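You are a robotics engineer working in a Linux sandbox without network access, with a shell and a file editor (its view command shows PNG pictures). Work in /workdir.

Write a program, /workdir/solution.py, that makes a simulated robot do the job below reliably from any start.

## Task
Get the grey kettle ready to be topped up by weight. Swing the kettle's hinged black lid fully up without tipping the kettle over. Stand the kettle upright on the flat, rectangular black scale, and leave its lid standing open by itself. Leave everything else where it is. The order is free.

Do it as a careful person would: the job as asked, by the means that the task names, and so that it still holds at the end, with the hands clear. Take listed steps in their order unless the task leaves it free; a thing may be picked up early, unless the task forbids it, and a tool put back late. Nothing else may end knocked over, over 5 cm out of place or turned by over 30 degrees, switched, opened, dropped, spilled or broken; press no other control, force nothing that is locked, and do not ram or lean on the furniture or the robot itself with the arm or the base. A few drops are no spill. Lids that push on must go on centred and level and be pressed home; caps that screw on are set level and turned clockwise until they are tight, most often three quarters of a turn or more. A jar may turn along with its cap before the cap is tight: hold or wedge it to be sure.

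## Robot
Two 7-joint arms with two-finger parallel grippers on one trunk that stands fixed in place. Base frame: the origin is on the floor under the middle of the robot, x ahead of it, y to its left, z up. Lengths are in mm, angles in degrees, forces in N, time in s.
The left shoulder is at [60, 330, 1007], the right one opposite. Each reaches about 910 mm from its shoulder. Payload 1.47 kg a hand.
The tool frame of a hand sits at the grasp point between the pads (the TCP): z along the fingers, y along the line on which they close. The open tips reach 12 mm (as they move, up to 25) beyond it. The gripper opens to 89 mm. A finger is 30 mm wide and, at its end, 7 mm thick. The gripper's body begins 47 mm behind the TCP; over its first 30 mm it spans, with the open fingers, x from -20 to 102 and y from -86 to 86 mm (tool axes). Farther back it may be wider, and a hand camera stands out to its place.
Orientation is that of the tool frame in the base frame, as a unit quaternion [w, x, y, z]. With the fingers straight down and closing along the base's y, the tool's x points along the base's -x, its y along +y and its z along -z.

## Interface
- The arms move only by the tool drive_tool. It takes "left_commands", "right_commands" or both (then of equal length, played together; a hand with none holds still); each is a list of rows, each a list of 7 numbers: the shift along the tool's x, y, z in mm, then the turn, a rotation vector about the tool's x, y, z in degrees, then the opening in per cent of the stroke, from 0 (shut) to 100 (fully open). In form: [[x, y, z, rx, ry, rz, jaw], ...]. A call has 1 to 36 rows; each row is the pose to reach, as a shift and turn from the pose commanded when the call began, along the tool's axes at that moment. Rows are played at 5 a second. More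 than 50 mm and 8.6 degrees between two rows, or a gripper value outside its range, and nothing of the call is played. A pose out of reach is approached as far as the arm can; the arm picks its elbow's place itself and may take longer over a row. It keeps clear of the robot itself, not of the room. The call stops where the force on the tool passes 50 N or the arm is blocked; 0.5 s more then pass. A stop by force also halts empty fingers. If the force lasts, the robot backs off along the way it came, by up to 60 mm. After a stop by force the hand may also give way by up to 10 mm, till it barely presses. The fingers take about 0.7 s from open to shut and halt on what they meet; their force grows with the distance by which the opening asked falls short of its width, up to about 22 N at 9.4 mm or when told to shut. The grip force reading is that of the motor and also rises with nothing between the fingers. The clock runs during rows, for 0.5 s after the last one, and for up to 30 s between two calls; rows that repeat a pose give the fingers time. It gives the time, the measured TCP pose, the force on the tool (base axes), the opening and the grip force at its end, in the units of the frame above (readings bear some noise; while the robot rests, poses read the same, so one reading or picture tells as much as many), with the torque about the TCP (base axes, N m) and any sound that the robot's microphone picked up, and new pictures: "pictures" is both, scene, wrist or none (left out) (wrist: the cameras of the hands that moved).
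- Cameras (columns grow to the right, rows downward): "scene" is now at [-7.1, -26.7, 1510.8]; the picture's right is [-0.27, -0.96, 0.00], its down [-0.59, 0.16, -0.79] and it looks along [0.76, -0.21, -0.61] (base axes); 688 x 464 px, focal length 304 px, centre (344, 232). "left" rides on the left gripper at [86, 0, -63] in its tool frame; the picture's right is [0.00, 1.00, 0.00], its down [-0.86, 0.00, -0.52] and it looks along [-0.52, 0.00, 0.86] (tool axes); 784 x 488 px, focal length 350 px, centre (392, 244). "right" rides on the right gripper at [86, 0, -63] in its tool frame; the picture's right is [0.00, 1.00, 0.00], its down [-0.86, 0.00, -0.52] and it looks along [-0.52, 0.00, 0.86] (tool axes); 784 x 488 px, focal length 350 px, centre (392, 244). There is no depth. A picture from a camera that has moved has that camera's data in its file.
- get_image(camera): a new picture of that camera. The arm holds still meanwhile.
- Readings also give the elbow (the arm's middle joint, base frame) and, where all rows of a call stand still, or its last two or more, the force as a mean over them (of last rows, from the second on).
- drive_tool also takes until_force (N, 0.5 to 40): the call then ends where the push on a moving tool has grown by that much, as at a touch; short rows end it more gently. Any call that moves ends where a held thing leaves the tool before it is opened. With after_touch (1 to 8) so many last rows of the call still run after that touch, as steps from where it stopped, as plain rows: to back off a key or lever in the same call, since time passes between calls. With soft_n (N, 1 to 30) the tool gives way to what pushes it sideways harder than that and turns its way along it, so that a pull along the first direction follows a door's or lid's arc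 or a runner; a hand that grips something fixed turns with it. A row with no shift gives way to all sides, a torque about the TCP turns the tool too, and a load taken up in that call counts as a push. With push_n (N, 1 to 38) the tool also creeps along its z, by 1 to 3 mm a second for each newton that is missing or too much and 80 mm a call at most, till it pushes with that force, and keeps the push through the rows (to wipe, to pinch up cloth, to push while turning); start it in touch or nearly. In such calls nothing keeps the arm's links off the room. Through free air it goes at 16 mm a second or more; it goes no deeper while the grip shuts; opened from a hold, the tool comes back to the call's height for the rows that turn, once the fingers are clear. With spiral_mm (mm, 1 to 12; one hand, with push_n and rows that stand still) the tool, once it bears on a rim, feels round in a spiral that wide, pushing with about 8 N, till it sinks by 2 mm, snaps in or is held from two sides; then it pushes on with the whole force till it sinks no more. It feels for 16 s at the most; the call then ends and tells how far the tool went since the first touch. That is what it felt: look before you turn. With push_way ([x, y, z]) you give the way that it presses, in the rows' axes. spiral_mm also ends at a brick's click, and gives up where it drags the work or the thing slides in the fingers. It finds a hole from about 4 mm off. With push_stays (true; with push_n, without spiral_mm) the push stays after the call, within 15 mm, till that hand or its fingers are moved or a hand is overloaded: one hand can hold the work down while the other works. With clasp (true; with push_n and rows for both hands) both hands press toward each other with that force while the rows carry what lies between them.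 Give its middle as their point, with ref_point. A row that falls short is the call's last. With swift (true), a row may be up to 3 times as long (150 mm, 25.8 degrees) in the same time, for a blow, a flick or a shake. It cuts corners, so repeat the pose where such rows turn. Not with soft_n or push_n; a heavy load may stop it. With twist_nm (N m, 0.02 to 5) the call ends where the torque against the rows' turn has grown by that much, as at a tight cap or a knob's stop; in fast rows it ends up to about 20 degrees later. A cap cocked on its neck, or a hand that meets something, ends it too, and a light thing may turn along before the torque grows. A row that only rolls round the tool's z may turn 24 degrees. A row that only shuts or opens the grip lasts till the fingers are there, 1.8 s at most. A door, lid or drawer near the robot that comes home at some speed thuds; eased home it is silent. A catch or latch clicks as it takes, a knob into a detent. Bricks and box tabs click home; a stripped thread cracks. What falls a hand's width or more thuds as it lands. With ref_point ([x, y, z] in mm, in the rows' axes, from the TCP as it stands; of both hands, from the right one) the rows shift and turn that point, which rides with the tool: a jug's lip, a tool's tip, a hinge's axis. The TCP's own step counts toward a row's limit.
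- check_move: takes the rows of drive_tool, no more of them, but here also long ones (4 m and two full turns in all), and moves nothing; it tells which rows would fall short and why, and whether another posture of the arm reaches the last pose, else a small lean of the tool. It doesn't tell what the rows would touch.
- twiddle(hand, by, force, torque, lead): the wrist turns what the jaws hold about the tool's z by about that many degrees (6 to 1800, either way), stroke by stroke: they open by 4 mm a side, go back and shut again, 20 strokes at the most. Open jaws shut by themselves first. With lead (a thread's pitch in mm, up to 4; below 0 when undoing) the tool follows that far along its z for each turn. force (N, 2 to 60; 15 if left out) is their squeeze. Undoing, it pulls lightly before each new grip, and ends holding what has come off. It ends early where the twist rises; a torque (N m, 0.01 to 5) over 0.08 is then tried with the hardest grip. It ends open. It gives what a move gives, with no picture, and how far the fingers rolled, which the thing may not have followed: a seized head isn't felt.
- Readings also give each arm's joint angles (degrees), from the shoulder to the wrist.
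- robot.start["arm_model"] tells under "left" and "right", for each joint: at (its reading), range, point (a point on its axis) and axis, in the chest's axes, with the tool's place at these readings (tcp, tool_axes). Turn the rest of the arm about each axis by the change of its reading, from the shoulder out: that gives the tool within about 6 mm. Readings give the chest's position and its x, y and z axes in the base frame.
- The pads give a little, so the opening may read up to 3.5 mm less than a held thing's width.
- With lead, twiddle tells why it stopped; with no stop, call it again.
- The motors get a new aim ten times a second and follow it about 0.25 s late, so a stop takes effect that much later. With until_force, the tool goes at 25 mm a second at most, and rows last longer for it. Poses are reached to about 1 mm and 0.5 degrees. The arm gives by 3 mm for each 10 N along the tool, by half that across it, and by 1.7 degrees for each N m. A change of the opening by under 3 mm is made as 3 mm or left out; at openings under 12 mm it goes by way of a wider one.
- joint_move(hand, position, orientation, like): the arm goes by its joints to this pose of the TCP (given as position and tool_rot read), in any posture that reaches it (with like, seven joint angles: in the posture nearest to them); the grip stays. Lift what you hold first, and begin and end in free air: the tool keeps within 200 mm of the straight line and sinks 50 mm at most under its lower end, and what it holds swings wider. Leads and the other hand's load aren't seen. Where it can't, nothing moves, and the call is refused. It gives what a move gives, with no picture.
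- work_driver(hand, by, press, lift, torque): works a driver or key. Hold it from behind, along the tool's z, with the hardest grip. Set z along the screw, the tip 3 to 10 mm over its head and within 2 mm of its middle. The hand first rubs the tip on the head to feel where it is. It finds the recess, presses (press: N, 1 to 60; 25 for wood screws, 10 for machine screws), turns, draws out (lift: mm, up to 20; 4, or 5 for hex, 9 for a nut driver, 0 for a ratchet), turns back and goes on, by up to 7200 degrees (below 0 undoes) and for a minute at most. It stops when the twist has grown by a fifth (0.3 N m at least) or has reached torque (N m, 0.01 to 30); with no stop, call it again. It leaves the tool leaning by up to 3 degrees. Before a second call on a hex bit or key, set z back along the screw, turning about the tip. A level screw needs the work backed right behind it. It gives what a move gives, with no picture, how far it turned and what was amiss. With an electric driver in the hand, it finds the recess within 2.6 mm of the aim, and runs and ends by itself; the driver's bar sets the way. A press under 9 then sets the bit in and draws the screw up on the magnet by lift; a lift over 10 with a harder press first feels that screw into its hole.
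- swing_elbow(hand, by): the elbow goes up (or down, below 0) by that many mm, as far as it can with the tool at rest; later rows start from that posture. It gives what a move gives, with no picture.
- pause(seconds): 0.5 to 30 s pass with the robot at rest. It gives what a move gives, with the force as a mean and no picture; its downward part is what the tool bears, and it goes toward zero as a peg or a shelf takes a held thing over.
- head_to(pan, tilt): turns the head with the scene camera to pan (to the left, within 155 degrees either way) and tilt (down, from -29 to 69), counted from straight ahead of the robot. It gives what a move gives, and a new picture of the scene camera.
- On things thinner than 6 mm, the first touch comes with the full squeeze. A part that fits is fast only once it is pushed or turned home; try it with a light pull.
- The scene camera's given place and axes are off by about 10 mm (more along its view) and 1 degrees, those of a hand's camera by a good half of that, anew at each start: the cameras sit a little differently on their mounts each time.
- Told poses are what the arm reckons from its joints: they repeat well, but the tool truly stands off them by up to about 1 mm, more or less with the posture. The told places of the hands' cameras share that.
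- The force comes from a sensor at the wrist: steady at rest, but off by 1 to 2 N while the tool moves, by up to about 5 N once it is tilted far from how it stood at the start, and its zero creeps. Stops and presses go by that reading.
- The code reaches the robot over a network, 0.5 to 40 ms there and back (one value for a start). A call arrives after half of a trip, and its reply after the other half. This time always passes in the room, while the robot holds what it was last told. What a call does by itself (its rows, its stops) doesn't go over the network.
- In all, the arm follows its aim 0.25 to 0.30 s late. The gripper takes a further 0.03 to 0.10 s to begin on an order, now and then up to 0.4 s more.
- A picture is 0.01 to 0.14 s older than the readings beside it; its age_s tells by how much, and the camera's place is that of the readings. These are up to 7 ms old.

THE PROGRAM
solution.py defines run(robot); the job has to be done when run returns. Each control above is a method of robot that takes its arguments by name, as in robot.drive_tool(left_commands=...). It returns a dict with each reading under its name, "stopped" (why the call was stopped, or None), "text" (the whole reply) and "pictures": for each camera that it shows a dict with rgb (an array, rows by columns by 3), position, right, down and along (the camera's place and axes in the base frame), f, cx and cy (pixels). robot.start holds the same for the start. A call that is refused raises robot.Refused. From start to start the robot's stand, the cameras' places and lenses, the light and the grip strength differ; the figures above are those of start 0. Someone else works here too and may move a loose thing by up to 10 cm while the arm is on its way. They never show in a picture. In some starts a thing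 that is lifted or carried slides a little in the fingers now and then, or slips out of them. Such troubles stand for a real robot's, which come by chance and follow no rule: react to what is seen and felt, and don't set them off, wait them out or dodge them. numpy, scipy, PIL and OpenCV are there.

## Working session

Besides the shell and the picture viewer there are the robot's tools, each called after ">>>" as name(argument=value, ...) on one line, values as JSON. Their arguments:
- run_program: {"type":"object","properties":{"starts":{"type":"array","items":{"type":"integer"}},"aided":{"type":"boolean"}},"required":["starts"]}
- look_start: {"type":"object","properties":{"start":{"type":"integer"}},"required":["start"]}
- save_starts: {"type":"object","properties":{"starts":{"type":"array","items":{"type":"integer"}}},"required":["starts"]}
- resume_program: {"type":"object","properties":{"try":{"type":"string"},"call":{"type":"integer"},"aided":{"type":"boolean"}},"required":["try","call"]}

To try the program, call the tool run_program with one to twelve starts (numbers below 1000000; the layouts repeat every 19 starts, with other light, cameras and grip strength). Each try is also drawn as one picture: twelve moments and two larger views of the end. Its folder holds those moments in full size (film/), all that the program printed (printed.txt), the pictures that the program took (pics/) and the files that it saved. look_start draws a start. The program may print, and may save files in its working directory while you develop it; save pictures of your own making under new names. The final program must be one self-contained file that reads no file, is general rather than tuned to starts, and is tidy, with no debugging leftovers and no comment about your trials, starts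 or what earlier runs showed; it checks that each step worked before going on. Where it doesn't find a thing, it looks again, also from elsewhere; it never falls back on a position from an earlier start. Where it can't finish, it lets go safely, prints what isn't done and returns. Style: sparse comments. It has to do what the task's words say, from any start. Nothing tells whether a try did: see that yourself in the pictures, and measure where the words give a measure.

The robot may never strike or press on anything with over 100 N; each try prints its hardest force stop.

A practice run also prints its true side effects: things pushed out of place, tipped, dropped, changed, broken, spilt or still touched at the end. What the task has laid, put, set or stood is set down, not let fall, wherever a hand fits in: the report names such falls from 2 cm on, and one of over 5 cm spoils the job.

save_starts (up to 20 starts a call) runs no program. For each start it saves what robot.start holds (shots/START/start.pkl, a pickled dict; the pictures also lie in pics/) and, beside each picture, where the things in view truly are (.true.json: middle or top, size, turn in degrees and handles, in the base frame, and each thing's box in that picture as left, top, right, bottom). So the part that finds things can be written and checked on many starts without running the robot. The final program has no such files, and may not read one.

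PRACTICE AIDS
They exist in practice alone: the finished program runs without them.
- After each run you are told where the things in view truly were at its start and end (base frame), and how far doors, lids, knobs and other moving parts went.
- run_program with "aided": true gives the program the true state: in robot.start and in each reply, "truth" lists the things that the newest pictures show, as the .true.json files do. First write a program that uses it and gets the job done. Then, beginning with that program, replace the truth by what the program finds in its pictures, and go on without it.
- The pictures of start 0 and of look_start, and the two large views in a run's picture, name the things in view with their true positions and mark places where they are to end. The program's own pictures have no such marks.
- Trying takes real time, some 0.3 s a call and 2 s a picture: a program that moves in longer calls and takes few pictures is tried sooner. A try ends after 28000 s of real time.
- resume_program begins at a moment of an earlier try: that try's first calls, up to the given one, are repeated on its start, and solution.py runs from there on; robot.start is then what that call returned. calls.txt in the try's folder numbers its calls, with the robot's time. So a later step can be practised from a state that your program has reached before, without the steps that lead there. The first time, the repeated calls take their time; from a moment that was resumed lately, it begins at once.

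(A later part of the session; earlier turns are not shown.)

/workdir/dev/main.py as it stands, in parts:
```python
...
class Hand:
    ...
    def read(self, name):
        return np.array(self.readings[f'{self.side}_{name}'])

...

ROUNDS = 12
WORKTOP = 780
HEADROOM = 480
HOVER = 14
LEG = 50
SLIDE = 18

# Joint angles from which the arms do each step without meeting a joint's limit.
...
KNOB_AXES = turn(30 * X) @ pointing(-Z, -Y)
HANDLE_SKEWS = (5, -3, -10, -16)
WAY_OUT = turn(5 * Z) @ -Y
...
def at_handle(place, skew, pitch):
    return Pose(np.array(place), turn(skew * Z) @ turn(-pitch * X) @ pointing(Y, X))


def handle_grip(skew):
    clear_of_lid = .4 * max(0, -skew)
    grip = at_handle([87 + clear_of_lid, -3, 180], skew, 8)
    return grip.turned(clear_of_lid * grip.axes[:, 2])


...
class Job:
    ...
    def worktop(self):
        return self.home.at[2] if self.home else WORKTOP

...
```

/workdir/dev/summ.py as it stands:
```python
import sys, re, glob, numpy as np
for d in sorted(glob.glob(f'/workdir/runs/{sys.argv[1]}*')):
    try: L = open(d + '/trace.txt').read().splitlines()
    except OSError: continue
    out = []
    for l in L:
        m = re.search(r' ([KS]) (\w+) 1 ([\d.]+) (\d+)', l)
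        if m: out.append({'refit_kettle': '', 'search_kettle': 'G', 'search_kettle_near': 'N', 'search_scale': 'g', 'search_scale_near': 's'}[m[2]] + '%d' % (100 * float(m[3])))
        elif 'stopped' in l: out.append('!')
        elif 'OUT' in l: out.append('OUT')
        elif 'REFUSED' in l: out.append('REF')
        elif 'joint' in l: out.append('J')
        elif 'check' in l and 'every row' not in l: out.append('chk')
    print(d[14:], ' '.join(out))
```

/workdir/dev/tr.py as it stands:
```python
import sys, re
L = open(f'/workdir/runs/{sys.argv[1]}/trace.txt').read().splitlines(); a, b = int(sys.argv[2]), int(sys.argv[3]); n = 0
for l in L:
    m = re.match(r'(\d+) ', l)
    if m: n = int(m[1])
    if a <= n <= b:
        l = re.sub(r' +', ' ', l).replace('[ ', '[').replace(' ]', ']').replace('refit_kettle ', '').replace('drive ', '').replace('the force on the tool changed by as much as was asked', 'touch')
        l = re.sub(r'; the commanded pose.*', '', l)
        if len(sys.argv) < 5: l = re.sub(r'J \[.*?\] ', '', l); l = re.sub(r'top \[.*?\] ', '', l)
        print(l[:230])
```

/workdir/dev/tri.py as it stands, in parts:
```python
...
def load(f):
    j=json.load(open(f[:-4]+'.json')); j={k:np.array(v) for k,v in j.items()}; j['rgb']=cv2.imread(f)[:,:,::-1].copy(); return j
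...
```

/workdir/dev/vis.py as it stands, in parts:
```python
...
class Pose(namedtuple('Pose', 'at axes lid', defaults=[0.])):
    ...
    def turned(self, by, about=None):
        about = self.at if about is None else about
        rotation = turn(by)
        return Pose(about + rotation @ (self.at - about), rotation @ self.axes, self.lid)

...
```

```bash
cd /workdir/dev; python tr.py 021_start36 50 110 | grep -v ' S search' | cut -c1-170; python tr.py 021_start30 50 110 | grep -v ' S search'| cut -c1-170;  python tr.py 021_start31 56 110 | grep -v ' S search'| cut -c1-170
```

```text
51 left t 70.2 [530.2 -206.9 952.1] F [0.6 0. 0.7] w 53.5 
 K 1 0.9 253 [594.5 -112.2 772.5] tilt 0.1 lid 82.0 err [-0.1 -0.2 -0.5] [0. -0. 0.3] low 772 true tilt 0 low 773 lid 81.9 0.5
53 pause [0.8 0. 0.7]
54 left t 74.9 [590.9 -203.5 953.] F [1. -0.1 0.6] w 53.5 
 K 1 0.67 163 [592.1 -111.8 772.9] tilt 0.3 lid 82.0 err [-2.5 0.2 -0.1] [0.1 0.3 0.9] low 773 true tilt 0 low 773 lid 81.9 0.8
56 left t 77.2 [590.6 -203.1 951.4] F [0.3 1.5 0.6] w 27.7 
57 right t 81.5 [449.2 100.7 1218.7] F [0.1 0.5 1.] w 88.4 
58 left t 83.5 [590.7 -203.8 984.4] F [0.9 0. -8.2] w 27.7 
61 pause [0.9 -0.1 -8.3]
 K 1 0.78 190 [593.4 -116.1 804.4] tilt 0.8 lid 82.0 err [-0.8 -2.1 0.4] [-0.8 0.1 -0.] low 803 true tilt 1 low 804 lid 81.8 1.1
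62 left t 88.5 [610.2 -156.1 984.4] F [0.8 0. -8.2] w 27.7 
65 pause [0.8 -0.1 -8.2]
 K 1 0.71 202 [611. -65.1 806.] tilt 0.4 lid 82.0 err [-2.7 0.8 1.] [0.1 0.4 0.9] low 805 true tilt 1 low 805 lid 81.8 1.0
66 left t 93.3 [611.7 -106.3 982.4] F [0.7 0. -8.3] w 27.7 
69 pause [0.8 0.1 -8.3]
 K 1 0.78 256 [615.4 -14.7 803.8] tilt 0.5 lid 82.0 err [-0.3 1.3 0.8] [0.4 -0.3 0.4] low 803 true tilt 1 low 803 lid 81.8 1.1
70 left t 98.4 [610.7 -55. 984.2] F [0.9 0. -8.3] w 27.7 
73 pause [0.9 0. -8.2]
 K 1 0.71 259 [613.4 34.9 805.1] tilt 0.2 lid 82.0 err [-1.3 -0.6 0.1] [-0.1 -0.1 0.7] low 805 true tilt 0 low 805 lid 81.8 1.2
74 left t 103.4 [611.1 -5.7 983.3] F [0.9 0. -8.2] w 27.7 
77 pause [1. 0. -8.2]
 K 1 0.68 251 [613.3 83.5 804.] tilt 0.3 lid 82.0 err [-1.4 -2.1 0.] [-0.3 0.2 -0.] low 804 true tilt 0 low 804 lid 81.8 1.1
78 left t 107.3 [611. 19. 983.] F [0.8 -0.2 -8.2] w 27.7 
81 pause [0.8 -0.2 -8.2]
 K 1 0.78 266 [612.1 107.8 803.8] tilt 0.6 lid 82.0 err [-2.6 -0.8 -0.2] [-0.4 0.5 -0.] low 803 true tilt 0 low 804 lid 81.8 1.1
82 pause [0.8 -0.1 -8.2]
83 left t 113.1 [611.4 17.7 969.7] F [1.1 -0.3 -4.7] w 27.7 stopped in row 10 (left hand): touch
84 pause [0.7 -0.7 -5.4]
85 left t 115.0 [611.5 18.1 969.4] F [0.4 -0.6 -2.5] w 27.7 
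86 pause [0.3 -0.5 -1.5]
87 left t 117.0 [611. 17.9 969.6] F [2.5 -0.8 1.5] w 27.7 
88 pause [2.9 -1. 3.1]
89 left t 118.9 [611. 17.5 969.5] F [1. -0.4 3.9] w 27.7 
90 pause [1. -0.5 3.8]
91 left t 120.8 [611.4 17.5 969.5] F [-0.1 -0.2 -1.3] w 27.7 
92 pause [0. -0.1 -3.6]
93 left t 122.8 [611.4 17.3 969.3] F [-0.2 -0.1 -2.1] w 27.7 
94 pause [0.7 -0.2 -1.2]
95 left t 125.3 [611.4 17.4 969.4] F [0.6 0. 0.6] w 53.1 
96 pause [0.6 0. 0.6]
97 left t 127.4 [592.1 15.9 968.1] F [0.8 -0.1 0.7] w 53.1 
98 pause [0.7 0. 0.7]
99 left t 129.6 [571.6 14.5 968.] F [0.8 0. 0.7] w 53.1 
100 pause [0.8 0. 0.7]
101 left t 131.7 [551.8 12.7 968.4] F [0.7 0. 0.7] w 53.1 
102 right t 136.0 [442.9 -414. 1221.4] F [0.5 -0.1 0.6] w 88.8 
103 left t 137.6 [473. 56.4 1012.1] F [0.7 -0.1 0.5] w 53.1 
104 left t 138.9 [440.1 81.6 1091.] F [0.5 -0.1 0.3] w 53.1 
105 left t 140.4 [442.4 90.5 1192.1] F [0.6 -0.1 0.5] w 53.1 
 mount left [2.6 -4. -2.5] [-0. 0. 0.1] 1.0 92
 K search_kettle_near 1 0.95 207 [616.2 106.1 788.7] tilt 0.4 lid 81.9 err [0.3 -1.4 -2.3] [-0.2 0.3 -0.1] low 788 true tilt 0 low 791 lid 81.8 1.2
 K search_kettle_near 1 0.95 99 [615.9 110. 786.3] tilt 0.8 lid 82.0 err [0. 2.4 -4.7] [-0.6 0.5 -0.1] low 785 true tilt 0 low 791 lid 81.8 1.1
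51 left t 73.5 [527.6 -197. 952.] F [0.1 1. 2.1] w 53.1 
 K 1 0.82 271 [593.2 -105.3 772.1] tilt 0.2 lid 82.0 err [1.6 -0.8 -0.9] [-0.2 -0.1 -0.4] low 772 true tilt 0 low 773 lid 81.9 0.5
53 pause [0.1 1.2 2.]
54 left t 78.3 [588.6 -192.7 953.3] F [0.2 1.1 2.4] w 53.1 
 K 1 0.71 204 [593.5 -104.6 772.5] tilt 0.2 lid 82.0 err [1.9 -0.1 -0.5] [-0.1 -0.1 -0.5] low 772 true tilt 0 low 773 lid 81.9 0.7
56 left t 81.4 [588.6 -192.2 952.1] F [0. 1.6 0.8] w 26.5 
57 right t 85.6 [447.5 103.2 1218.8] F [-0.2 0.1 0.] w 88.8 
58 left t 87.6 [588.5 -192. 985.8] F [-0.1 1.9 -6.7] w 26.5 
61 pause [0.2 1.2 -6.7]
 K 1 0.75 202 [593. -106.5 805.2] tilt 0.9 lid 81.7 err [0.9 -0.5 1.2] [-0.9 0.1 -0.4] low 804 true tilt 1 low 804 lid 81.8 1.1
62 left t 93.7 [609.5 -145.6 982.8] F [0.1 1.1 -6.8] w 26.5 
65 pause [0.2 1. -6.8]
 K 1 0.69 213 [615.1 -57.9 803.4] tilt 0.2 lid 81.3 err [2.2 0.5 0.4] [-0.1 -0.2 -0.4] low 803 true tilt 0 low 803 lid 81.8 1.1
66 left t 98.9 [609.4 -95.4 983.4] F [0.1 1. -6.6] w 26.5 
69 pause [0.2 1.1 -6.8]
 K 1 0.73 266 [611.1 -9.3 803.] tilt 0.6 lid 82.0 err [-1.8 -1.4 -1.] [-0.4 0.5 -0.2] low 802 true tilt 0 low 804 lid 81.8 1.1
70 left t 104.1 [610.6 -47. 984.9] F [0.6 1.1 -6.3] w 26.5 
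73 pause [0.2 1.1 -6.7]
 K 1 0.74 284 [614.1 40.2 804.6] tilt 0.2 lid 82.0 err [-0.3 -0.8 0.6] [-0.2 0. -0.1] low 804 true tilt 1 low 804 lid 81.8 1.1
74 left t 109.3 [610.5 2.3 984.1] F [0.4 0.9 -6.5] w 26.5 
77 pause [0.2 1.1 -6.7]
 K 1 0.72 265 [613.4 89.7 803.8] tilt 0.2 lid 82.0 err [-1. -0.4 -0.2] [0. 0.2 -0.2] low 804 true tilt 0 low 804 lid 81.8 1.0
78 left t 113.5 [610.9 27. 984.9] F [0.3 0.9 -6.8] w 26.5 
81 pause [0.3 1. -6.8]
 K 1 0.77 272 [613.8 114.5 804.4] tilt 0.1 lid 82.0 err [-1. -0. -0.6] [0.1 0.1 -0.2] low 804 true tilt 0 low 805 lid 81.8 1.1
82 pause [0.2 0.8 -6.8]
83 left t 119.7 [612.1 26.3 970.2] F [0.9 0.8 -2.1] w 26.5 stopped in row 11 (left hand): touch
84 pause [0.7 0.8 -3.]
85 left t 121.7 [611.1 26.9 970.] F [-0.1 0.9 -0.2] w 26.5 
86 pause [-0.1 1. 1.2]
87 left t 124.3 [611.1 26.8 970.] F [0.1 1.1 2.5] w 53.1 
88 pause [0.3 1.1 2.4]
89 left t 126.5 [591.5 25.4 968.7] F [0.3 1.1 2.3] w 53.1 
90 pause [0.3 0.9 2.2]
91 left t 128.8 [571.3 24.4 969.] F [0.3 1. 2.5] w 53.1 
92 pause [0.3 1. 2.6]
93 left t 131.0 [551.2 22.9 968.9] F [0.1 1.1 2.4] w 53.1 
94 right t 135.1 [439.3 -405.8 1221.] F [-0.1 0.3 -0.2] w 88.8 
95 left t 136.7 [473.8 49. 1014.8] F [0.3 0.8 2.] w 53.1 
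96 left t 138.2 [439.1 73.9 1093.7] F [-0.5 0.7 1.3] w 53.1 
97 left t 139.8 [440.1 96.7 1193.] F [-0.4 0.6 1.] w 53.1 
 mount left [0.1 -5.1 -1.4] [0.2 0. 0.1] 1.0 95
 K search_kettle_near 1 0.93 204 [616. 112.7 789.3] tilt 0.4 lid 81.9 err [0.4 -2.8 -1.7] [-0.3 0.2 -0.4] low 789 true tilt 0 low 791 lid 81.8 1.2
 K search_kettle_near 1 0.94 105 [614.1 115.4 781.] tilt 1.6 lid 82.0 err [-1.5 -0.2 -10.] [-1.4 0.8 -0.2] low 779 true tilt 0 low 791 lid 81.8 1.1
56 left t 75.9 [595.2 -117.3 952.5] F [0.2 0.4 1.] w 53.5 
 K 1 0.84 298 [649. -21.1 772.7] tilt 0.1 lid 82.0 err [-1. 0.5 -0.3] [0.1 0. 0.8] low 773 true tilt 0 low 773 lid 81.9 0.5
58 pause [0.2 0.4 0.9]
59 left t 80.6 [653.8 -108.7 952.8] F [0.4 0.6 0.8] w 53.5 
 K 1 0.83 216 [649.8 -20.3 773.] tilt 0.5 lid 81.6 err [-0.3 1.2 0.] [0.5 -0.1 0.8] low 772 true tilt 0 low 773 lid 81.9 0.7
61 left t 83.6 [653.8 -107.9 952.4] F [0.2 1. -0.4] w 25.7 
62 right t 87.9 [486.7 195.4 1221.] F [-0.4 -0.2 0.6] w 88.8 
63 left t 90.7 [653.4 -108.7 984.1] F [0.3 0.5 -7.8] w 25.7 
66 pause [0.4 0.5 -7.7]
 K 1 0.8 197 [649.8 -24.7 803.4] tilt 0.8 lid 81.9 err [-0.3 -2. 1.4] [-0.8 -0.2 0.5] low 802 true tilt 1 low 802 lid 81.9 1.1
67 left t 95.6 [655.6 -60.7 984.2] F [0.5 0.4 -8.] w 25.7 
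70 pause [0.4 0.3 -8.1]
 K 1 0.75 209 [647. 24.4 803.4] tilt 1.2 lid 82.0 err [-4.6 -1.5 -0.6] [-0.6 1. 1.5] low 802 true tilt 0 low 804 lid 81.9 1.1
71 left t 100.4 [657.5 -13.3 985.] F [0.4 0.4 -7.9] w 25.7 
74 pause [0.3 0.5 -7.8]
 K 1 0.76 236 [652.9 75.1 805.5] tilt 0.5 lid 82.0 err [-1.2 1.8 0.5] [0.4 -0.2 1.4] low 805 true tilt 1 low 805 lid 81.9 1.0
75 left t 105.4 [656.8 38.6 983.6] F [0.2 0.7 -8.] w 26.1 
78 pause [0.3 0.7 -8.]
 K 1 0.76 281 [653.5 126.1 804.] tilt 0.6 lid 82.0 err [-0.1 0.7 -0.] [0.2 -0.6 1.2] low 803 true tilt 1 low 804 lid 81.9 1.0
79 left t 110.3 [656.7 89.8 984.5] F [0.1 0.7 -7.9] w 26.1 
82 pause [0.1 0.6 -7.9]
 K 1 0.73 279 [650.4 176.2 804.6] tilt 0.3 lid 82.0 err [-2.2 0.3 0.6] [-0.1 0.3 1.2] low 804 true tilt 0 low 804 lid 81.9 1.0
83 left t 114.2 [657.2 114.1 984.8] F [0.5 0.6 -7.8] w 26.1 
86 pause [0.4 0.8 -8.]
 K 1 0.73 259 [652.1 199. 804.6] tilt 0.4 lid 82.0 err [-1. -1.9 0.6] [-0.4 -0. 0.8] low 804 true tilt 0 low 804 lid 81.9 1.0
87 pause [0.3 0.8 -8.1]
88 left t 120.1 [658.1 114.3 969.9] F [-0.7 0.8 -2.5] w 26.1 stopped in row 11 (left hand): touch
89 pause [0.5 0.5 -3.7]
90 left t 122.0 [657.3 114.2 969.9] F [-1.4 0.8 -0.6] w 25.7 
91 pause [-0.6 1.1 0.6]
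92 left t 124.6 [657.3 114.7 969.9] F [0.2 0.8 0.8] w 53.1 
93 pause [0.2 0.9 0.8]
94 left t 126.8 [638.1 111.5 968.4] F [0.3 0.6 1.] w 53.1 
95 pause [0.3 0.6 1.1]
96 left t 128.9 [618.8 107.7 967.8] F [0.4 0.4 1.1] w 53.1 
97 pause [0.5 0.5 1.1]
98 left t 131.1 [598.9 104.2 967.8] F [0.3 0.8 1.2] w 53.1 
99 right t 135.4 [505.5 -322.5 1223.] F [-0.5 0.2 1.] w 88.8 
100 left t 137.0 [520.1 104.8 1014.9] F [0.2 0.6 1.1] w 53.1 
101 left t 138.4 [486. 128. 1094.4] F [0.4 0.4 0.5] w 53.1 
102 left t 140.8 [490.1 166.8 1195.5] F [0.5 0.4 1.] w 53.1 
 mount left [3.7 -9.5 2.6] [0.1 0.1 -0.1] 1.0 81
 K search_kettle_near 1 0.94 200 [656.3 203.8 789.7] tilt 0.2 lid 81.8 err [2.7 3.3 -1.3] [0.2 -0. 0.7] low 789 true tilt 0 low 791 lid 81.8 1.2
 K search_kettle_near 1 0.96 107 [651.1 204.3 786.2] tilt 0.8 lid 82.0 err [-2.5 3.9 -4.8] [-0.7 0.4 0.3] low 785 true tilt 0 low 791 lid 81.8 1.1
```

```bash
cd /workdir/dev; export OMP_NUM_THREADS=1 OPENBLAS_NUM_THREADS=1; for d in ../runs/01[6-9]_* ../runs/02*; do [ -f $d/trace.txt ] && echo $(basename $d) $(grep ' left t' $d/trace.txt | sed -E 's/.* w ([0-9.]+).*/\1/' | awk '$1>15&&$1<45' | uniq | tr '\n' ' '); done; sed -i 's/for skew, out, roll, along in .*/for skew, out, roll, along in [(5,-3,0,0),(5,-2,0,0),(5,-1,0,0),(5,0,0,1),(5,0,0,0),(5,1,0,0),(10,-2,0,0),(10,-3,0,1),(-3,2,1,0),(-3,1,1,0),(-10,4,4,0),(-10,5,4,0),(-10,4,0,0)]:/' k5.py; python k5.py
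```

```text
016_start22 25.5 26.2
016_start24 25.5 26.1
016_start26 25.6
016_start29 25.6 26.0
017_start30 26.0 25.6 26.0
017_start31
017_start32 25.6
017_start33 25.7
017_start34 25.5
017_start35 25.8 25.5 25.8
017_start36 25.1 24.8
017_start37 25.7 24.7
017_start38 26.0 25.6 26.7 25.6 31.6 27.2
017_start39 26.1 27.3 26.1 25.5
017_start40 25.5
017_start41 25.4 25.7 25.4
018_start30 25.6
018_start31 25.1
018_start32 25.6
018_start33 25.7
018_start36 25.7 25.1 25.7 25.1 25.7 25.1 25.7
019_start30 26.0 26.5 26.0 26.5
019_start31 25.1
019_start32 25.6
019_start33 25.7 27.2 27.5 27.2 25.7 29.6 28.7 26.0 25.7
019_start36 25.7 25.1 25.7 27.1
020_start30 25.6 26.0 25.6 26.0
020_start31 25.1 25.7 25.1
020_start32 25.6 26.0 25.6 26.0
020_start33
020_start36 26.1 27.7 29.7 30.0
021_start30 26.5
021_start31 25.7 26.1 25.7
021_start32 26.0
021_start33 28.7 33.2 29.9 28.7 32.0 30.4 29.9 29.6 28.7 29.9 28.7
021_start36 27.7
5 -3 0 0 lid/finger, lid/link, body/finger, body/link, handle: [0.5, -2.1, 0.3, 1.9, 11.1]
5 -2 0 0 lid/finger, lid/link, body/finger, body/link, handle: [1.5, -1.2, 1.2, 2.9, 10.2]
5 -1 0 0 lid/finger, lid/link, body/finger, body/link, handle: [2.5, -0.2, 2.2, 3.9, 9.2]
5 0 0 1 lid/finger, lid/link, body/finger, body/link, handle: [3.4, 0.8, 3.2, 4.8, 8.2]
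5 0 0 0 lid/finger, lid/link, body/finger, body/link, handle: [3.4, 0.8, 3.2, 4.8, 8.2]
5 1 0 0 lid/finger, lid/link, body/finger, body/link, handle: [4.4, 1.8, 4.2, 5.8, 7.2]
10 -2 0 0 lid/finger, lid/link, body/finger, body/link, handle: [-0.4, -0.4, 0.1, 5.1, 10.1]
10 -3 0 1 lid/finger, lid/link, body/finger, body/link, handle: [-1.4, -1.4, -0.9, 4.2, 11.0]
-3 2 1 0 lid/finger, lid/link, body/finger, body/link, handle: [6.8, 2.8, 5.3, 2.6, 4.9]
-3 1 1 0 lid/finger, lid/link, body/finger, body/link, handle: [5.8, 1.8, 4.4, 1.7, 5.8]
-10 4 4 0 lid/finger, lid/link, body/finger, body/link, handle: [9.4, 4.1, 5.0, -0.5, 3.3]
-10 5 4 0 lid/finger, lid/link, body/finger, body/link, handle: [10.4, 5.1, 6.0, 0.4, 2.3]
-10 4 0 0 lid/finger, lid/link, body/finger, body/link, handle: [7.2, 1.8, 7.1, 2.8, 1.3]
```

```bash
cd /workdir; python - <<'EOF'
s = open('dev/main.py').read()
def rep(a, b):
    global s
    assert s.count(a) == 1, (s.count(a), a)
    s = s.replace(a, b)
rep('HANDLE_SKEWS = (5, -3, -10, -16)', 'HANDLE_SKEWS = (5, -3, -10)')
rep('''    clear_of_lid = .4 * max(0, -skew)
    grip = at_handle([87 + clear_of_lid, -3, 180], skew, 8)
    return grip.turned(clear_of_lid * grip.axes[:, 2])
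''', '''    """A negative skew brings the hand toward the open lid, so it then keeps farther out and rolls away."""
    inward = max(0, -skew)
    grip = at_handle([86 + .5 * inward, -3, 180], skew, 8)
    return grip.turned(.4 * inward * grip.axes[:, 2])
''')
open('dev/main.py', 'w').write(s)
EOF
cat dev/vis.py dev/main.py dev/dbg.py > solution.py
```

```text
(no output)
```

>>> run_program(starts=[42,43,44,45,46,47,48,49,50,51,52,53], aided=true)

```text
start 42: the program ran to its end; ended at 136 s after 97 calls; force stops 0; side effects: none; picture: runs/022_start42/film.png
truly, at the start (base frame, mm): kettle lid middle [644.0, -88.0, 972.0], turned to -0.0 degrees (shut 0.0, open 82.0); kettle middle [644.0, -116.0, 871.0], turned -90.0 degrees; kitchen scale pan top [661.0, 135.0, 791.0], turned -90.0 degrees
truly, at the end (base frame, mm): kettle lid middle [663.0, 81.0, 1047.0], turned to 81.8 degrees (shut 0.0, open 82.0); kettle middle [662.0, 103.0, 889.0], turned -90.0 degrees; kettle switch middle [566.0, 79.0, 813.0], turned to 0.0 degrees (shut 0.0, open 14.0); kitchen scale tare button middle [557.0, 80.0, 792.0], slid to -0.0 (shut 0.0, open 2.0); mug middle [555.0, -425.0, 820.0], turned -125.0 degrees; kitchen scale middle [643.0, 135.0, 782.0], turned -90.0 degrees
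truly, parts that move: kettle lid turns from 0 (shut) to 82 (open) degrees: -0 at the start, -0 to 82 on the way, 81.8 at the end; kitchen scale tare button slides from 0 (shut) to 2 (open) mm: -0 at the start, -0 to -0 on the way, -0 at the end; kettle switch turns from 0 (shut) to 14 (open) degrees: -0 at the start, -0 to -0 on the way, 0 at the end; top cutlery unit drawer slides from 0 (shut) to 437 (open) mm: 0 at the start, 0 to 0 on the way, 0 at the end
Done: the kettle stands on the scale with its lid up.
calls 97 t 136.1

start 43: the program ran to its end; ended at 136 s after 97 calls; force stops 0; side effects: none; picture: runs/022_start43/film.png
truly, at the start (base frame, mm): kettle lid middle [603.0, -96.0, 972.0], turned to -0.0 degrees (shut 0.0, open 82.0); kettle middle [600.0, -124.0, 871.0], turned -96.0 degrees; kitchen scale pan top [642.0, 124.0, 791.0], turned -96.0 degrees
truly, at the end (base frame, mm): kettle lid middle [640.0, 72.0, 1047.0], turned to 81.8 degrees (shut 0.0, open 82.0); kettle middle [642.0, 93.0, 889.0], turned -96.0 degrees; kettle switch middle [543.0, 79.0, 813.0], turned to 0.0 degrees (shut 0.0, open 14.0); kitchen scale tare button middle [533.0, 80.0, 792.0], slid to -0.0 (shut 0.0, open 2.0); mug middle [480.0, -422.0, 820.0], turned -131.0 degrees; tea box middle [810.0, -535.0, 1419.0], turned -89.0 degrees; kitchen scale middle [624.0, 126.0, 782.0], turned -96.0 degrees
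truly, parts that move: kettle lid turns from 0 (shut) to 82 (open) degrees: -0 at the start, -0 to 82 on the way, 81.8 at the end; kitchen scale tare button slides from 0 (shut) to 2 (open) mm: -0 at the start, -0 to -0 on the way, -0 at the end; kettle switch turns from 0 (shut) to 14 (open) degrees: -0 at the start, -0 to -0 on the way, 0 at the end; top cutlery unit drawer slides from 0 (shut) to 437 (open) mm: 0 at the start, 0 to 0 on the way, 0 at the end
Done: the kettle stands on the scale with its lid up.
calls 97 t 135.5

start 44: the program ran to its end; ended at 134 s after 97 calls; force stops 0; side effects: none; picture: runs/022_start44/film.png
truly, at the start (base frame, mm): kettle lid middle [609.0, -105.0, 972.0], turned to -0.0 degrees (shut 0.0, open 82.0); kettle middle [609.0, -133.0, 871.0], turned -90.0 degrees; kitchen scale pan top [626.0, 118.0, 791.0], turned -90.0 degrees
truly, at the end (base frame, mm): kettle lid middle [628.0, 66.0, 1047.0], turned to 81.8 degrees (shut 0.0, open 82.0); kettle middle [627.0, 88.0, 889.0], turned -90.0 degrees; kettle switch middle [531.0, 63.0, 813.0], turned to 0.0 degrees (shut 0.0, open 14.0); kitchen scale tare button middle [522.0, 63.0, 792.0], slid to -0.0 (shut 0.0, open 2.0); mug middle [520.0, -442.0, 820.0], turned -125.0 degrees; kitchen scale middle [608.0, 118.0, 782.0], turned -90.0 degrees
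truly, parts that move: kettle lid turns from 0 (shut) to 82 (open) degrees: -0 at the start, -0 to 82 on the way, 81.8 at the end; kitchen scale tare button slides from 0 (shut) to 2 (open) mm: -0 at the start, -0 to -0 on the way, -0 at the end; kettle switch turns from 0 (shut) to 14 (open) degrees: -0 at the start, -0 to -0 on the way, 0 at the end; top cutlery unit drawer slides from 0 (shut) to 437 (open) mm: 0 at the start, 0 to 0 on the way, 0 at the end
Done: the kettle stands on the scale with its lid up.
calls 97 t 134.3

start 45: the program ran to its end; ended at 169 s after 120 calls; force stops 0; side effects: none; picture: runs/022_start45/film.png
truly, at the start (base frame, mm): kettle lid middle [610.0, -96.0, 972.0], turned to -0.0 degrees (shut 0.0, open 82.0); kettle middle [607.0, -124.0, 871.0], turned -94.0 degrees; kitchen scale pan top [644.0, 125.0, 791.0], turned -94.0 degrees
truly, at the end (base frame, mm): kettle lid middle [641.0, 76.0, 1047.0], turned to 82.0 degrees (shut 0.0, open 82.0); kettle middle [642.0, 98.0, 889.0], turned -94.0 degrees; kettle switch middle [544.0, 82.0, 813.0], turned to 0.0 degrees (shut 0.0, open 14.0); kitchen scale tare button middle [536.0, 78.0, 792.0], slid to -0.0 (shut 0.0, open 2.0); mug middle [494.0, -425.0, 820.0], turned -129.0 degrees; tea box middle [827.0, -531.0, 1419.0], turned -87.0 degrees; mug middle [501.0, -596.0, 820.0], turned -154.0 degrees; kitchen scale middle [626.0, 127.0, 782.0], turned -94.0 degrees
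truly, parts that move: kettle lid turns from 0 (shut) to 82 (open) degrees: -0 at the start, -0 to 82 on the way, 82 at the end; kitchen scale tare button slides from 0 (shut) to 2 (open) mm: -0 at the start, -0 to -0 on the way, -0 at the end; kettle switch turns from 0 (shut) to 14 (open) degrees: -0 at the start, -0 to -0 on the way, 0 at the end; top cutlery unit drawer slides from 0 (shut) to 437 (open) mm: 0 at the start, 0 to 0 on the way, 0 at the end
Setback: the kettle is not as it was.
Done: the kettle stands on the scale with its lid up.
calls 120 t 168.8

start 46: the program ran to its end; ended at 134 s after 97 calls; force stops 0; side effects: none; picture: runs/022_start46/film.png
truly, at the start (base frame, mm): kettle lid middle [651.0, -71.0, 972.0], turned to -0.0 degrees (shut 0.0, open 82.0); kettle middle [652.0, -99.0, 871.0], turned -88.0 degrees; kitchen scale pan top [661.0, 153.0, 791.0], turned -88.0 degrees
truly, at the end (base frame, mm): kettle lid middle [666.0, 102.0, 1047.0], turned to 81.8 degrees (shut 0.0, open 82.0); kettle middle [665.0, 123.0, 889.0], turned -89.0 degrees; kettle switch middle [569.0, 97.0, 813.0], turned to 0.0 degrees (shut 0.0, open 14.0); kitchen scale tare button middle [559.0, 94.0, 792.0], slid to -0.0 (shut 0.0, open 2.0); mug middle [573.0, -411.0, 820.0], turned -123.0 degrees; kitchen scale middle [643.0, 152.0, 782.0], turned -88.0 degrees
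truly, parts that move: kettle lid turns from 0 (shut) to 82 (open) degrees: -0 at the start, -0 to 81.9 on the way, 81.8 at the end; kitchen scale tare button slides from 0 (shut) to 2 (open) mm: -0 at the start, -0 to -0 on the way, -0 at the end; kettle switch turns from 0 (shut) to 14 (open) degrees: -0 at the start, -0 to -0 on the way, 0 at the end; top cutlery unit drawer slides from 0 (shut) to 437 (open) mm: 0 at the start, 0 to 0 on the way, 0 at the end
Done: the kettle stands on the scale with its lid up.
calls 97 t 133.9

start 47: the program ran to its end; ended at 255 s after 180 calls; force stops 0; side effects: none; picture: runs/022_start47/film.png
truly, at the start (base frame, mm): kettle lid middle [617.0, -14.0, 972.0], turned to -0.0 degrees (shut 0.0, open 82.0); kettle middle [618.0, -42.0, 871.0], turned -87.0 degrees; kitchen scale pan top [623.0, 210.0, 791.0], turned -87.0 degrees; kettle switch middle [522.0, -71.0, 795.0], turned to -0.0 degrees (shut 0.0, open 14.0)
truly, at the end (base frame, mm): kettle lid middle [645.0, 162.0, 1047.0], turned to 81.8 degrees (shut 0.0, open 82.0); kettle middle [637.0, 182.0, 889.0], turned -70.0 degrees; kettle switch middle [555.0, 126.0, 813.0], turned to 0.0 degrees (shut 0.0, open 14.0); kitchen scale tare button middle [522.0, 150.0, 792.0], slid to -0.0 (shut 0.0, open 2.0); mug middle [543.0, -354.0, 820.0], turned -122.0 degrees; tea box middle [886.0, -418.0, 1419.0], turned -80.0 degrees; kitchen scale middle [605.0, 209.0, 782.0], turned -87.0 degrees
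truly, parts that move: kettle lid turns from 0 (shut) to 82 (open) degrees: -0 at the start, -0 to 82 on the way, 81.8 at the end; kettle switch turns from 0 (shut) to 14 (open) degrees: -0 at the start, -0 to 0.1 on the way, 0 at the end; kitchen scale tare button slides from 0 (shut) to 2 (open) mm: -0 at the start, -0 to -0 on the way, -0 at the end; top cutlery unit drawer slides from 0 (shut) to 437 (open) mm: 0 at the start, 0 to 0 on the way, 0 at the end
Setback: the kettle slipped from the fingers.
Done: the kettle stands on the scale with its lid up.
calls 180 t 254.7

start 48: the program ran to its end; ended at 134 s after 97 calls; force stops 0; side effects: none; picture: runs/022_start48/film.png
truly, at the start (base frame, mm): kettle lid middle [613.0, -87.0, 972.0], turned to -0.0 degrees (shut 0.0, open 82.0); kettle middle [614.0, -115.0, 871.0], turned -87.0 degrees; kitchen scale pan top [618.0, 137.0, 791.0], turned -87.0 degrees; kettle switch middle [519.0, -145.0, 795.0], turned to -0.0 degrees (shut 0.0, open 14.0)
truly, at the end (base frame, mm): kettle lid middle [621.0, 81.0, 1047.0], turned to 81.7 degrees (shut 0.0, open 82.0); kettle middle [619.0, 103.0, 889.0], turned -87.0 degrees; kettle switch middle [524.0, 74.0, 813.0], turned to 0.0 degrees (shut 0.0, open 14.0); kitchen scale tare button middle [517.0, 76.0, 792.0], slid to -0.0 (shut 0.0, open 2.0); mug middle [542.0, -428.0, 820.0], turned -122.0 degrees; kitchen scale middle [600.0, 136.0, 782.0], turned -87.0 degrees
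truly, parts that move: kettle lid turns from 0 (shut) to 82 (open) degrees: -0 at the start, -0 to 82 on the way, 81.7 at the end; kettle switch turns from 0 (shut) to 14 (open) degrees: -0 at the start, -0 to -0 on the way, 0 at the end; kitchen scale tare button slides from 0 (shut) to 2 (open) mm: -0 at the start, -0 to -0 on the way, -0 at the end; top cutlery unit drawer slides from 0 (shut) to 437 (open) mm: 0 at the start, 0 to 0 on the way, 0 at the end
Done: the kettle stands on the scale with its lid up.
calls 97 t 134.3

start 49: the program ran to its end; ended at 162 s after 120 calls; force stops 0; side effects: none; picture: runs/022_start49/film.png
truly, at the start (base frame, mm): kettle lid middle [593.0, -106.0, 972.0], turned to -0.0 degrees (shut 0.0, open 82.0); kettle middle [591.0, -134.0, 871.0], turned -91.0 degrees; kitchen scale pan top [615.0, 117.0, 791.0], turned -91.0 degrees
truly, at the end (base frame, mm): kettle lid middle [615.0, 65.0, 1047.0], turned to 81.8 degrees (shut 0.0, open 82.0); kettle middle [615.0, 87.0, 889.0], turned -92.0 degrees; kettle switch middle [518.0, 66.0, 813.0], turned to 0.0 degrees (shut 0.0, open 14.0); kitchen scale tare button middle [510.0, 65.0, 792.0], slid to -0.0 (shut 0.0, open 2.0); mug middle [494.0, -440.0, 820.0], turned -126.0 degrees; kitchen scale middle [597.0, 118.0, 782.0], turned -91.0 degrees; mug middle [510.0, -610.0, 820.0], turned -151.0 degrees
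truly, parts that move: kettle lid turns from 0 (shut) to 82 (open) degrees: -0 at the start, -0 to 82 on the way, 81.8 at the end; kitchen scale tare button slides from 0 (shut) to 2 (open) mm: -0 at the start, -0 to -0 on the way, -0 at the end; kettle switch turns from 0 (shut) to 14 (open) degrees: -0 at the start, -0 to -0 on the way, 0 at the end; top cutlery unit drawer slides from 0 (shut) to 437 (open) mm: 0 at the start, 0 to 0 on the way, 0 at the end
Setback: the kettle is not as it was.
Done: the kettle stands on the scale with its lid up.
calls 120 t 162.4

start 50: the program ran to its end; ended at 177 s after 130 calls; force stops 0; side effects: none; picture: runs/022_start50/film.png
truly, at the start (base frame, mm): kettle lid middle [651.0, -23.0, 972.0], turned to -0.0 degrees (shut 0.0, open 82.0); kettle middle [652.0, -51.0, 871.0], turned -86.0 degrees; kitchen scale pan top [653.0, 201.0, 791.0], turned -86.0 degrees; kitchen scale tare button middle [553.0, 139.0, 792.0], slid to -0.0 (shut 0.0, open 2.0)
truly, at the end (base frame, mm): kettle lid middle [652.0, 147.0, 1047.0], turned to 81.7 degrees (shut 0.0, open 82.0); kettle middle [653.0, 168.0, 889.0], turned -94.0 degrees; kettle switch middle [555.0, 151.0, 813.0], turned to 0.0 degrees (shut 0.0, open 14.0); kitchen scale tare button middle [553.0, 139.0, 792.0], slid to -0.0 (shut 0.0, open 2.0); mug middle [583.0, -365.0, 820.0], turned -121.0 degrees; kitchen scale middle [635.0, 199.0, 782.0], turned -86.0 degrees
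truly, parts that move: kettle lid turns from 0 (shut) to 82 (open) degrees: -0 at the start, -0 to 82 on the way, 81.7 at the end; kitchen scale tare button slides from 0 (shut) to 2 (open) mm: -0 at the start, -0 to -0 on the way, -0 at the end; kettle switch turns from 0 (shut) to 14 (open) degrees: -0 at the start, -0 to -0 on the way, 0 at the end; top cutlery unit drawer slides from 0 (shut) to 437 (open) mm: 0 at the start, 0 to 0 on the way, 0 at the end
Setback: the kettle is not as it was.
Done: the kettle stands on the scale with its lid up.
calls 130 t 176.4

start 51: the program ran to its end; ended at 147 s after 105 calls; force stops 0; side effects: none; picture: runs/022_start51/film.png
truly, at the start (base frame, mm): kettle lid middle [581.0, -59.0, 972.0], turned to -0.0 degrees (shut 0.0, open 82.0); kettle middle [580.0, -87.0, 871.0], turned -91.0 degrees; kitchen scale pan top [603.0, 164.0, 791.0], turned -91.0 degrees
truly, at the end (base frame, mm): kettle lid middle [604.0, 111.0, 1047.0], turned to 81.8 degrees (shut 0.0, open 82.0); kettle middle [604.0, 133.0, 889.0], turned -91.0 degrees; kettle switch middle [507.0, 111.0, 813.0], turned to 0.0 degrees (shut 0.0, open 14.0); kitchen scale tare button middle [498.0, 112.0, 792.0], slid to -0.0 (shut 0.0, open 2.0); mug middle [483.0, -393.0, 820.0], turned -126.0 degrees; kitchen scale middle [585.0, 165.0, 782.0], turned -91.0 degrees
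truly, parts that move: kettle lid turns from 0 (shut) to 82 (open) degrees: -0 at the start, -0 to 82 on the way, 81.8 at the end; kitchen scale tare button slides from 0 (shut) to 2 (open) mm: -0 at the start, -0 to -0 on the way, -0 at the end; kettle switch turns from 0 (shut) to 14 (open) degrees: -0 at the start, -0 to -0 on the way, 0 at the end; top cutlery unit drawer slides from 0 (shut) to 437 (open) mm: 0 at the start, 0 to 0 on the way, 0 at the end
Done: the kettle stands on the scale with its lid up.
calls 105 t 147.0

start 52: the program ran to its end; ended at 164 s after 124 calls; force stops 0; side effects: none; picture: runs/022_start52/film.png
truly, at the start (base frame, mm): kettle lid middle [608.0, -109.0, 972.0], turned to -0.0 degrees (shut 0.0, open 82.0); kettle middle [608.0, -137.0, 871.0], turned -89.0 degrees; kitchen scale pan top [621.0, 115.0, 791.0], turned -89.0 degrees
truly, at the end (base frame, mm): kettle lid middle [625.0, 61.0, 1047.0], turned to 81.7 degrees (shut 0.0, open 82.0); kettle middle [624.0, 83.0, 889.0], turned -89.0 degrees; kettle switch middle [528.0, 58.0, 813.0], turned to 0.0 degrees (shut 0.0, open 14.0); kitchen scale tare button middle [518.0, 58.0, 792.0], slid to -0.0 (shut 0.0, open 2.0); mug middle [523.0, -447.0, 820.0], turned -124.0 degrees; kitchen scale middle [603.0, 115.0, 782.0], turned -89.0 degrees
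truly, parts that move: kettle lid turns from 0 (shut) to 82 (open) degrees: -0 at the start, -0 to 81.9 on the way, 81.7 at the end; kitchen scale tare button slides from 0 (shut) to 2 (open) mm: -0 at the start, -0 to -0 on the way, -0 at the end; kettle switch turns from 0 (shut) to 14 (open) degrees: -0 at the start, -0 to -0 on the way, 0 at the end; top cutlery unit drawer slides from 0 (shut) to 437 (open) mm: 0 at the start, 0 to 0 on the way, 0 at the end
Done: the kettle stands on the scale with its lid up.
calls 124 t 163.5

start 53: the program ran to its end; ended at 171 s after 129 calls; force stops 0; side effects: none; picture: runs/022_start53/film.png
truly, at the start (base frame, mm): kettle lid middle [614.0, -140.0, 972.0], turned to -0.0 degrees (shut 0.0, open 82.0); kettle middle [612.0, -167.0, 871.0], turned -95.0 degrees; kitchen scale pan top [650.0, 82.0, 791.0], turned -95.0 degrees; kettle switch middle [514.0, -184.0, 795.0], turned to -0.0 degrees (shut 0.0, open 14.0)
truly, at the end (base frame, mm): kettle lid middle [644.0, 29.0, 1047.0], turned to 82.0 degrees (shut 0.0, open 82.0); kettle middle [649.0, 50.0, 889.0], turned -104.0 degrees; kettle switch middle [549.0, 50.0, 813.0], turned to 0.0 degrees (shut 0.0, open 14.0); kitchen scale tare button middle [542.0, 35.0, 792.0], slid to -0.0 (shut 0.0, open 2.0); mug middle [497.0, -468.0, 820.0], turned -130.0 degrees; kitchen scale middle [632.0, 83.0, 782.0], turned -95.0 degrees
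truly, parts that move: kettle lid turns from 0 (shut) to 82 (open) degrees: -0 at the start, -0 to 82 on the way, 82 at the end; kettle switch turns from 0 (shut) to 14 (open) degrees: -0 at the start, -0 to -0 on the way, 0 at the end; kitchen scale tare button slides from 0 (shut) to 2 (open) mm: -0 at the start, -0 to -0 on the way, -0 at the end; top cutlery unit drawer slides from 0 (shut) to 437 (open) mm: 0 at the start, 0 to 0 on the way, 0 at the end
Setback: the kettle is not as it was.
Done: the kettle stands on the scale with its lid up.
calls 129 t 171.1
```

```bash
cd /workdir; export OMP_NUM_THREADS=1 OPENBLAS_NUM_THREADS=1; python dev/summ.py 022; python - <<'EOF'
s = open('dev/main.py').read()
def rep(a, b):
    global s
    assert s.count(a) == 1, (s.count(a), a)
    s = s.replace(a, b)
rep('''ROUNDS = 12
WORKTOP = 780
HEADROOM = 480
HOVER = 14
LEG = 50
SLIDE = 18
''', '''ROUNDS = 12
SEARCH_HEIGHT = 780  # the first search for the kettle's foot spreads from here
HEADROOM = 480  # of travelling hands, over the worktop
HOVER = 14  # of the carried kettle, over the scale's top
LEG = 50  # of the carry, between two looks
SLIDE = 18  # the most that the wrist makes up for when the kettle turns in the fingers
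''')
rep('else WORKTOP', 'else SEARCH_HEIGHT')
open('dev/main.py', 'w').write(s)
EOF
cat dev/vis.py dev/main.py > solution.py; awk 'length>120' solution.py; python -m pyflakes solution.py 2>&1 | head; python - <<'EOF'
import ast, re, collections
src = open('/workdir/solution.py').read(); t = ast.parse(src)
names = [n.name for n in ast.walk(t) if isinstance(n, (ast.FunctionDef, ast.ClassDef))] + [x.id for n in t.body if isinstance(n, ast.Assign) for g in n.targets for x in ast.walk(g) if isinstance(x, ast.Name)]
print([n for n in names if len(re.findall(r'\b' + n + r'\b', src)) < 2])
import pickle, numpy as np, time
G = {}; exec(src, G)
st = pickle.load(open('/workdir/shots/0/start.pkl', 'rb'))
pic = dict(st['pictures']['left'])
for name, rgb in (('grey', np.full_like(pic['rgb'], 128)), ('black', np.zeros_like(pic['rgb'])), ('noise', np.random.randint(0, 255, pic['rgb'].shape).astype('u1')), ('flip', pic['rgb'][::-1].copy())):
    class R:
        start = st
        class Refused(Exception): pass
        def get_image(s, camera): return {'pictures': {camera: dict(st['pictures'][camera], rgb=rgb)}}
        def __getattr__(s, n): return lambda **k: {'stopped': None, 'text': ''}
    G['ROUNDS'] = 1; t0 = time.time(); print(name); G['run'](R()); print(round(time.time() - t0))
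EOF
```

```text
022_start42 G92 G97 g100 g100 J J 97 94 94 90 ! 94 85 J N85 N92 s97 s95 J J 86 89 85 87 76 s100 81 s100 81 s99 82 s99 81 s99 77 s100 75 ! N94 N97 s98 s78
022_start43 G93 G90 g100 g94 J J 96 95 93 94 ! 94 82 J N86 N93 s73 s93 J J 88 91 84 85 72 s100 78 s100 79 s100 80 s100 77 s99 80 s100 81 ! N94 N93 s100 s82
022_start44 G91 G92 g100 g100 J J 95 94 93 92 ! 94 84 J N83 N92 s70 s97 J J 87 91 90 84 82 s100 82 s100 85 s100 83 s99 81 s97 79 s100 87 ! N96 N99 s100 s78
022_start45 G92 G94 g99 g97 J J 99 96 96 95 ! 97 80 J N85 N92 s87 s92 J J 86 89 86 ! 9 N78 N88 s74 s86 J J 87 87 85 81 78 s100 86 s100 80 s100 69 s99 66 s99 57 s96 65 s98 66 ! N94 N98 s99 s83
022_start46 G91 G93 g100 g100 J J 98 97 97 95 ! 97 82 J N86 N91 s100 s88 J J 86 88 85 82 78 s100 79 s100 75 s100 78 s99 73 s99 74 s100 79 ! N95 N96 s100 s78
022_start47 G93 G95 g100 g97 J J 98 96 95 93 ! 94 81 J N84 N90 s100 s87 J J 86 86 84 76 81 s100 74 s100 74 ! s100 69 ! N90 N87 s78 s80 J J 98 86 86 89 ! 90 70 J N91 N92 s100 s79 J J 83 84 85 73 82 s100 86 s100 81 s99 80 s100 85 s99 85 s99 83 ! N91 N95 s99 s72
022_start48 G91 G92 g100 g99 J J 98 94 95 93 ! 94 84 J N84 N95 s100 s89 J J 87 88 87 82 75 s100 79 s100 72 s98 65 s99 73 s97 72 s100 67 ! N95 N96 s98 s77
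022_start49 G36 G91 g100 g98 J J 98 94 94 94 ! 94 79 J N85 N89 s100 s87 J J 89 91 88 ! 12 N76 N88 s85 s92 J J 87 90 85 79 79 s100 86 s100 90 s100 82 s99 79 s99 84 s96 81 s100 81 ! N94 N98 s98 s81
022_start50 G91 G93 g100 g98 J J 97 94 19 J N48 N86 s93 s96 J J 98 87 89 87 ! 90 77 J N88 N90 s47 s95 J J 88 91 86 88 71 s100 82 s100 77 s100 78 ! s100 69 s100 84 s100 81 s98 80 s97 80 s98 74 ! N95 N99 s98 s70
022_start51 G93 G92 g99 g97 J J 98 93 93 92 ! 94 81 J N82 N89 s73 s88 J J 88 87 84 81 77 s100 73 s100 68 s99 69 s99 72 s97 68 s100 74 ! N95 N98 s99 s78
022_start52 G95 G94 g100 g100 J J 98 95 95 93 ! 96 81 J N88 N91 s90 s92 J J 89 88 88 89 76 s100 70 s100 69 s99 70 s99 68 s97 67 s100 67 ! N96 N96 s97 s80
022_start53 G92 G93 g100 g100 J J 98 98 99 26 J N71 N81 s100 s100 J J 98 93 94 90 ! 91 79 J N89 N94 s100 s98 J J 82 89 85 83 78 s100 89 ! s100 66 s100 81 s100 70 s100 70 s100 70 s97 78 s100 72 ! N94 N94 s98 s78
python3.13: No module named pyflakes
['run', '__matmul__']
grey
Setback: the kettle and the scale were not both found.
Not done: the lid and the scale could not be checked.
15
black
Setback: the kettle and the scale were not both found.
Not done: the lid and the scale could not be checked.
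15
noise
Setback: the kettle and the scale were not both found.
Not done: the lid and the scale could not be checked.
14
flip
Setback: the kettle and the scale were not both found.
Not done: the lid and the scale could not be checked.
14<string>:179: RuntimeWarning: invalid value encountered in divide
```

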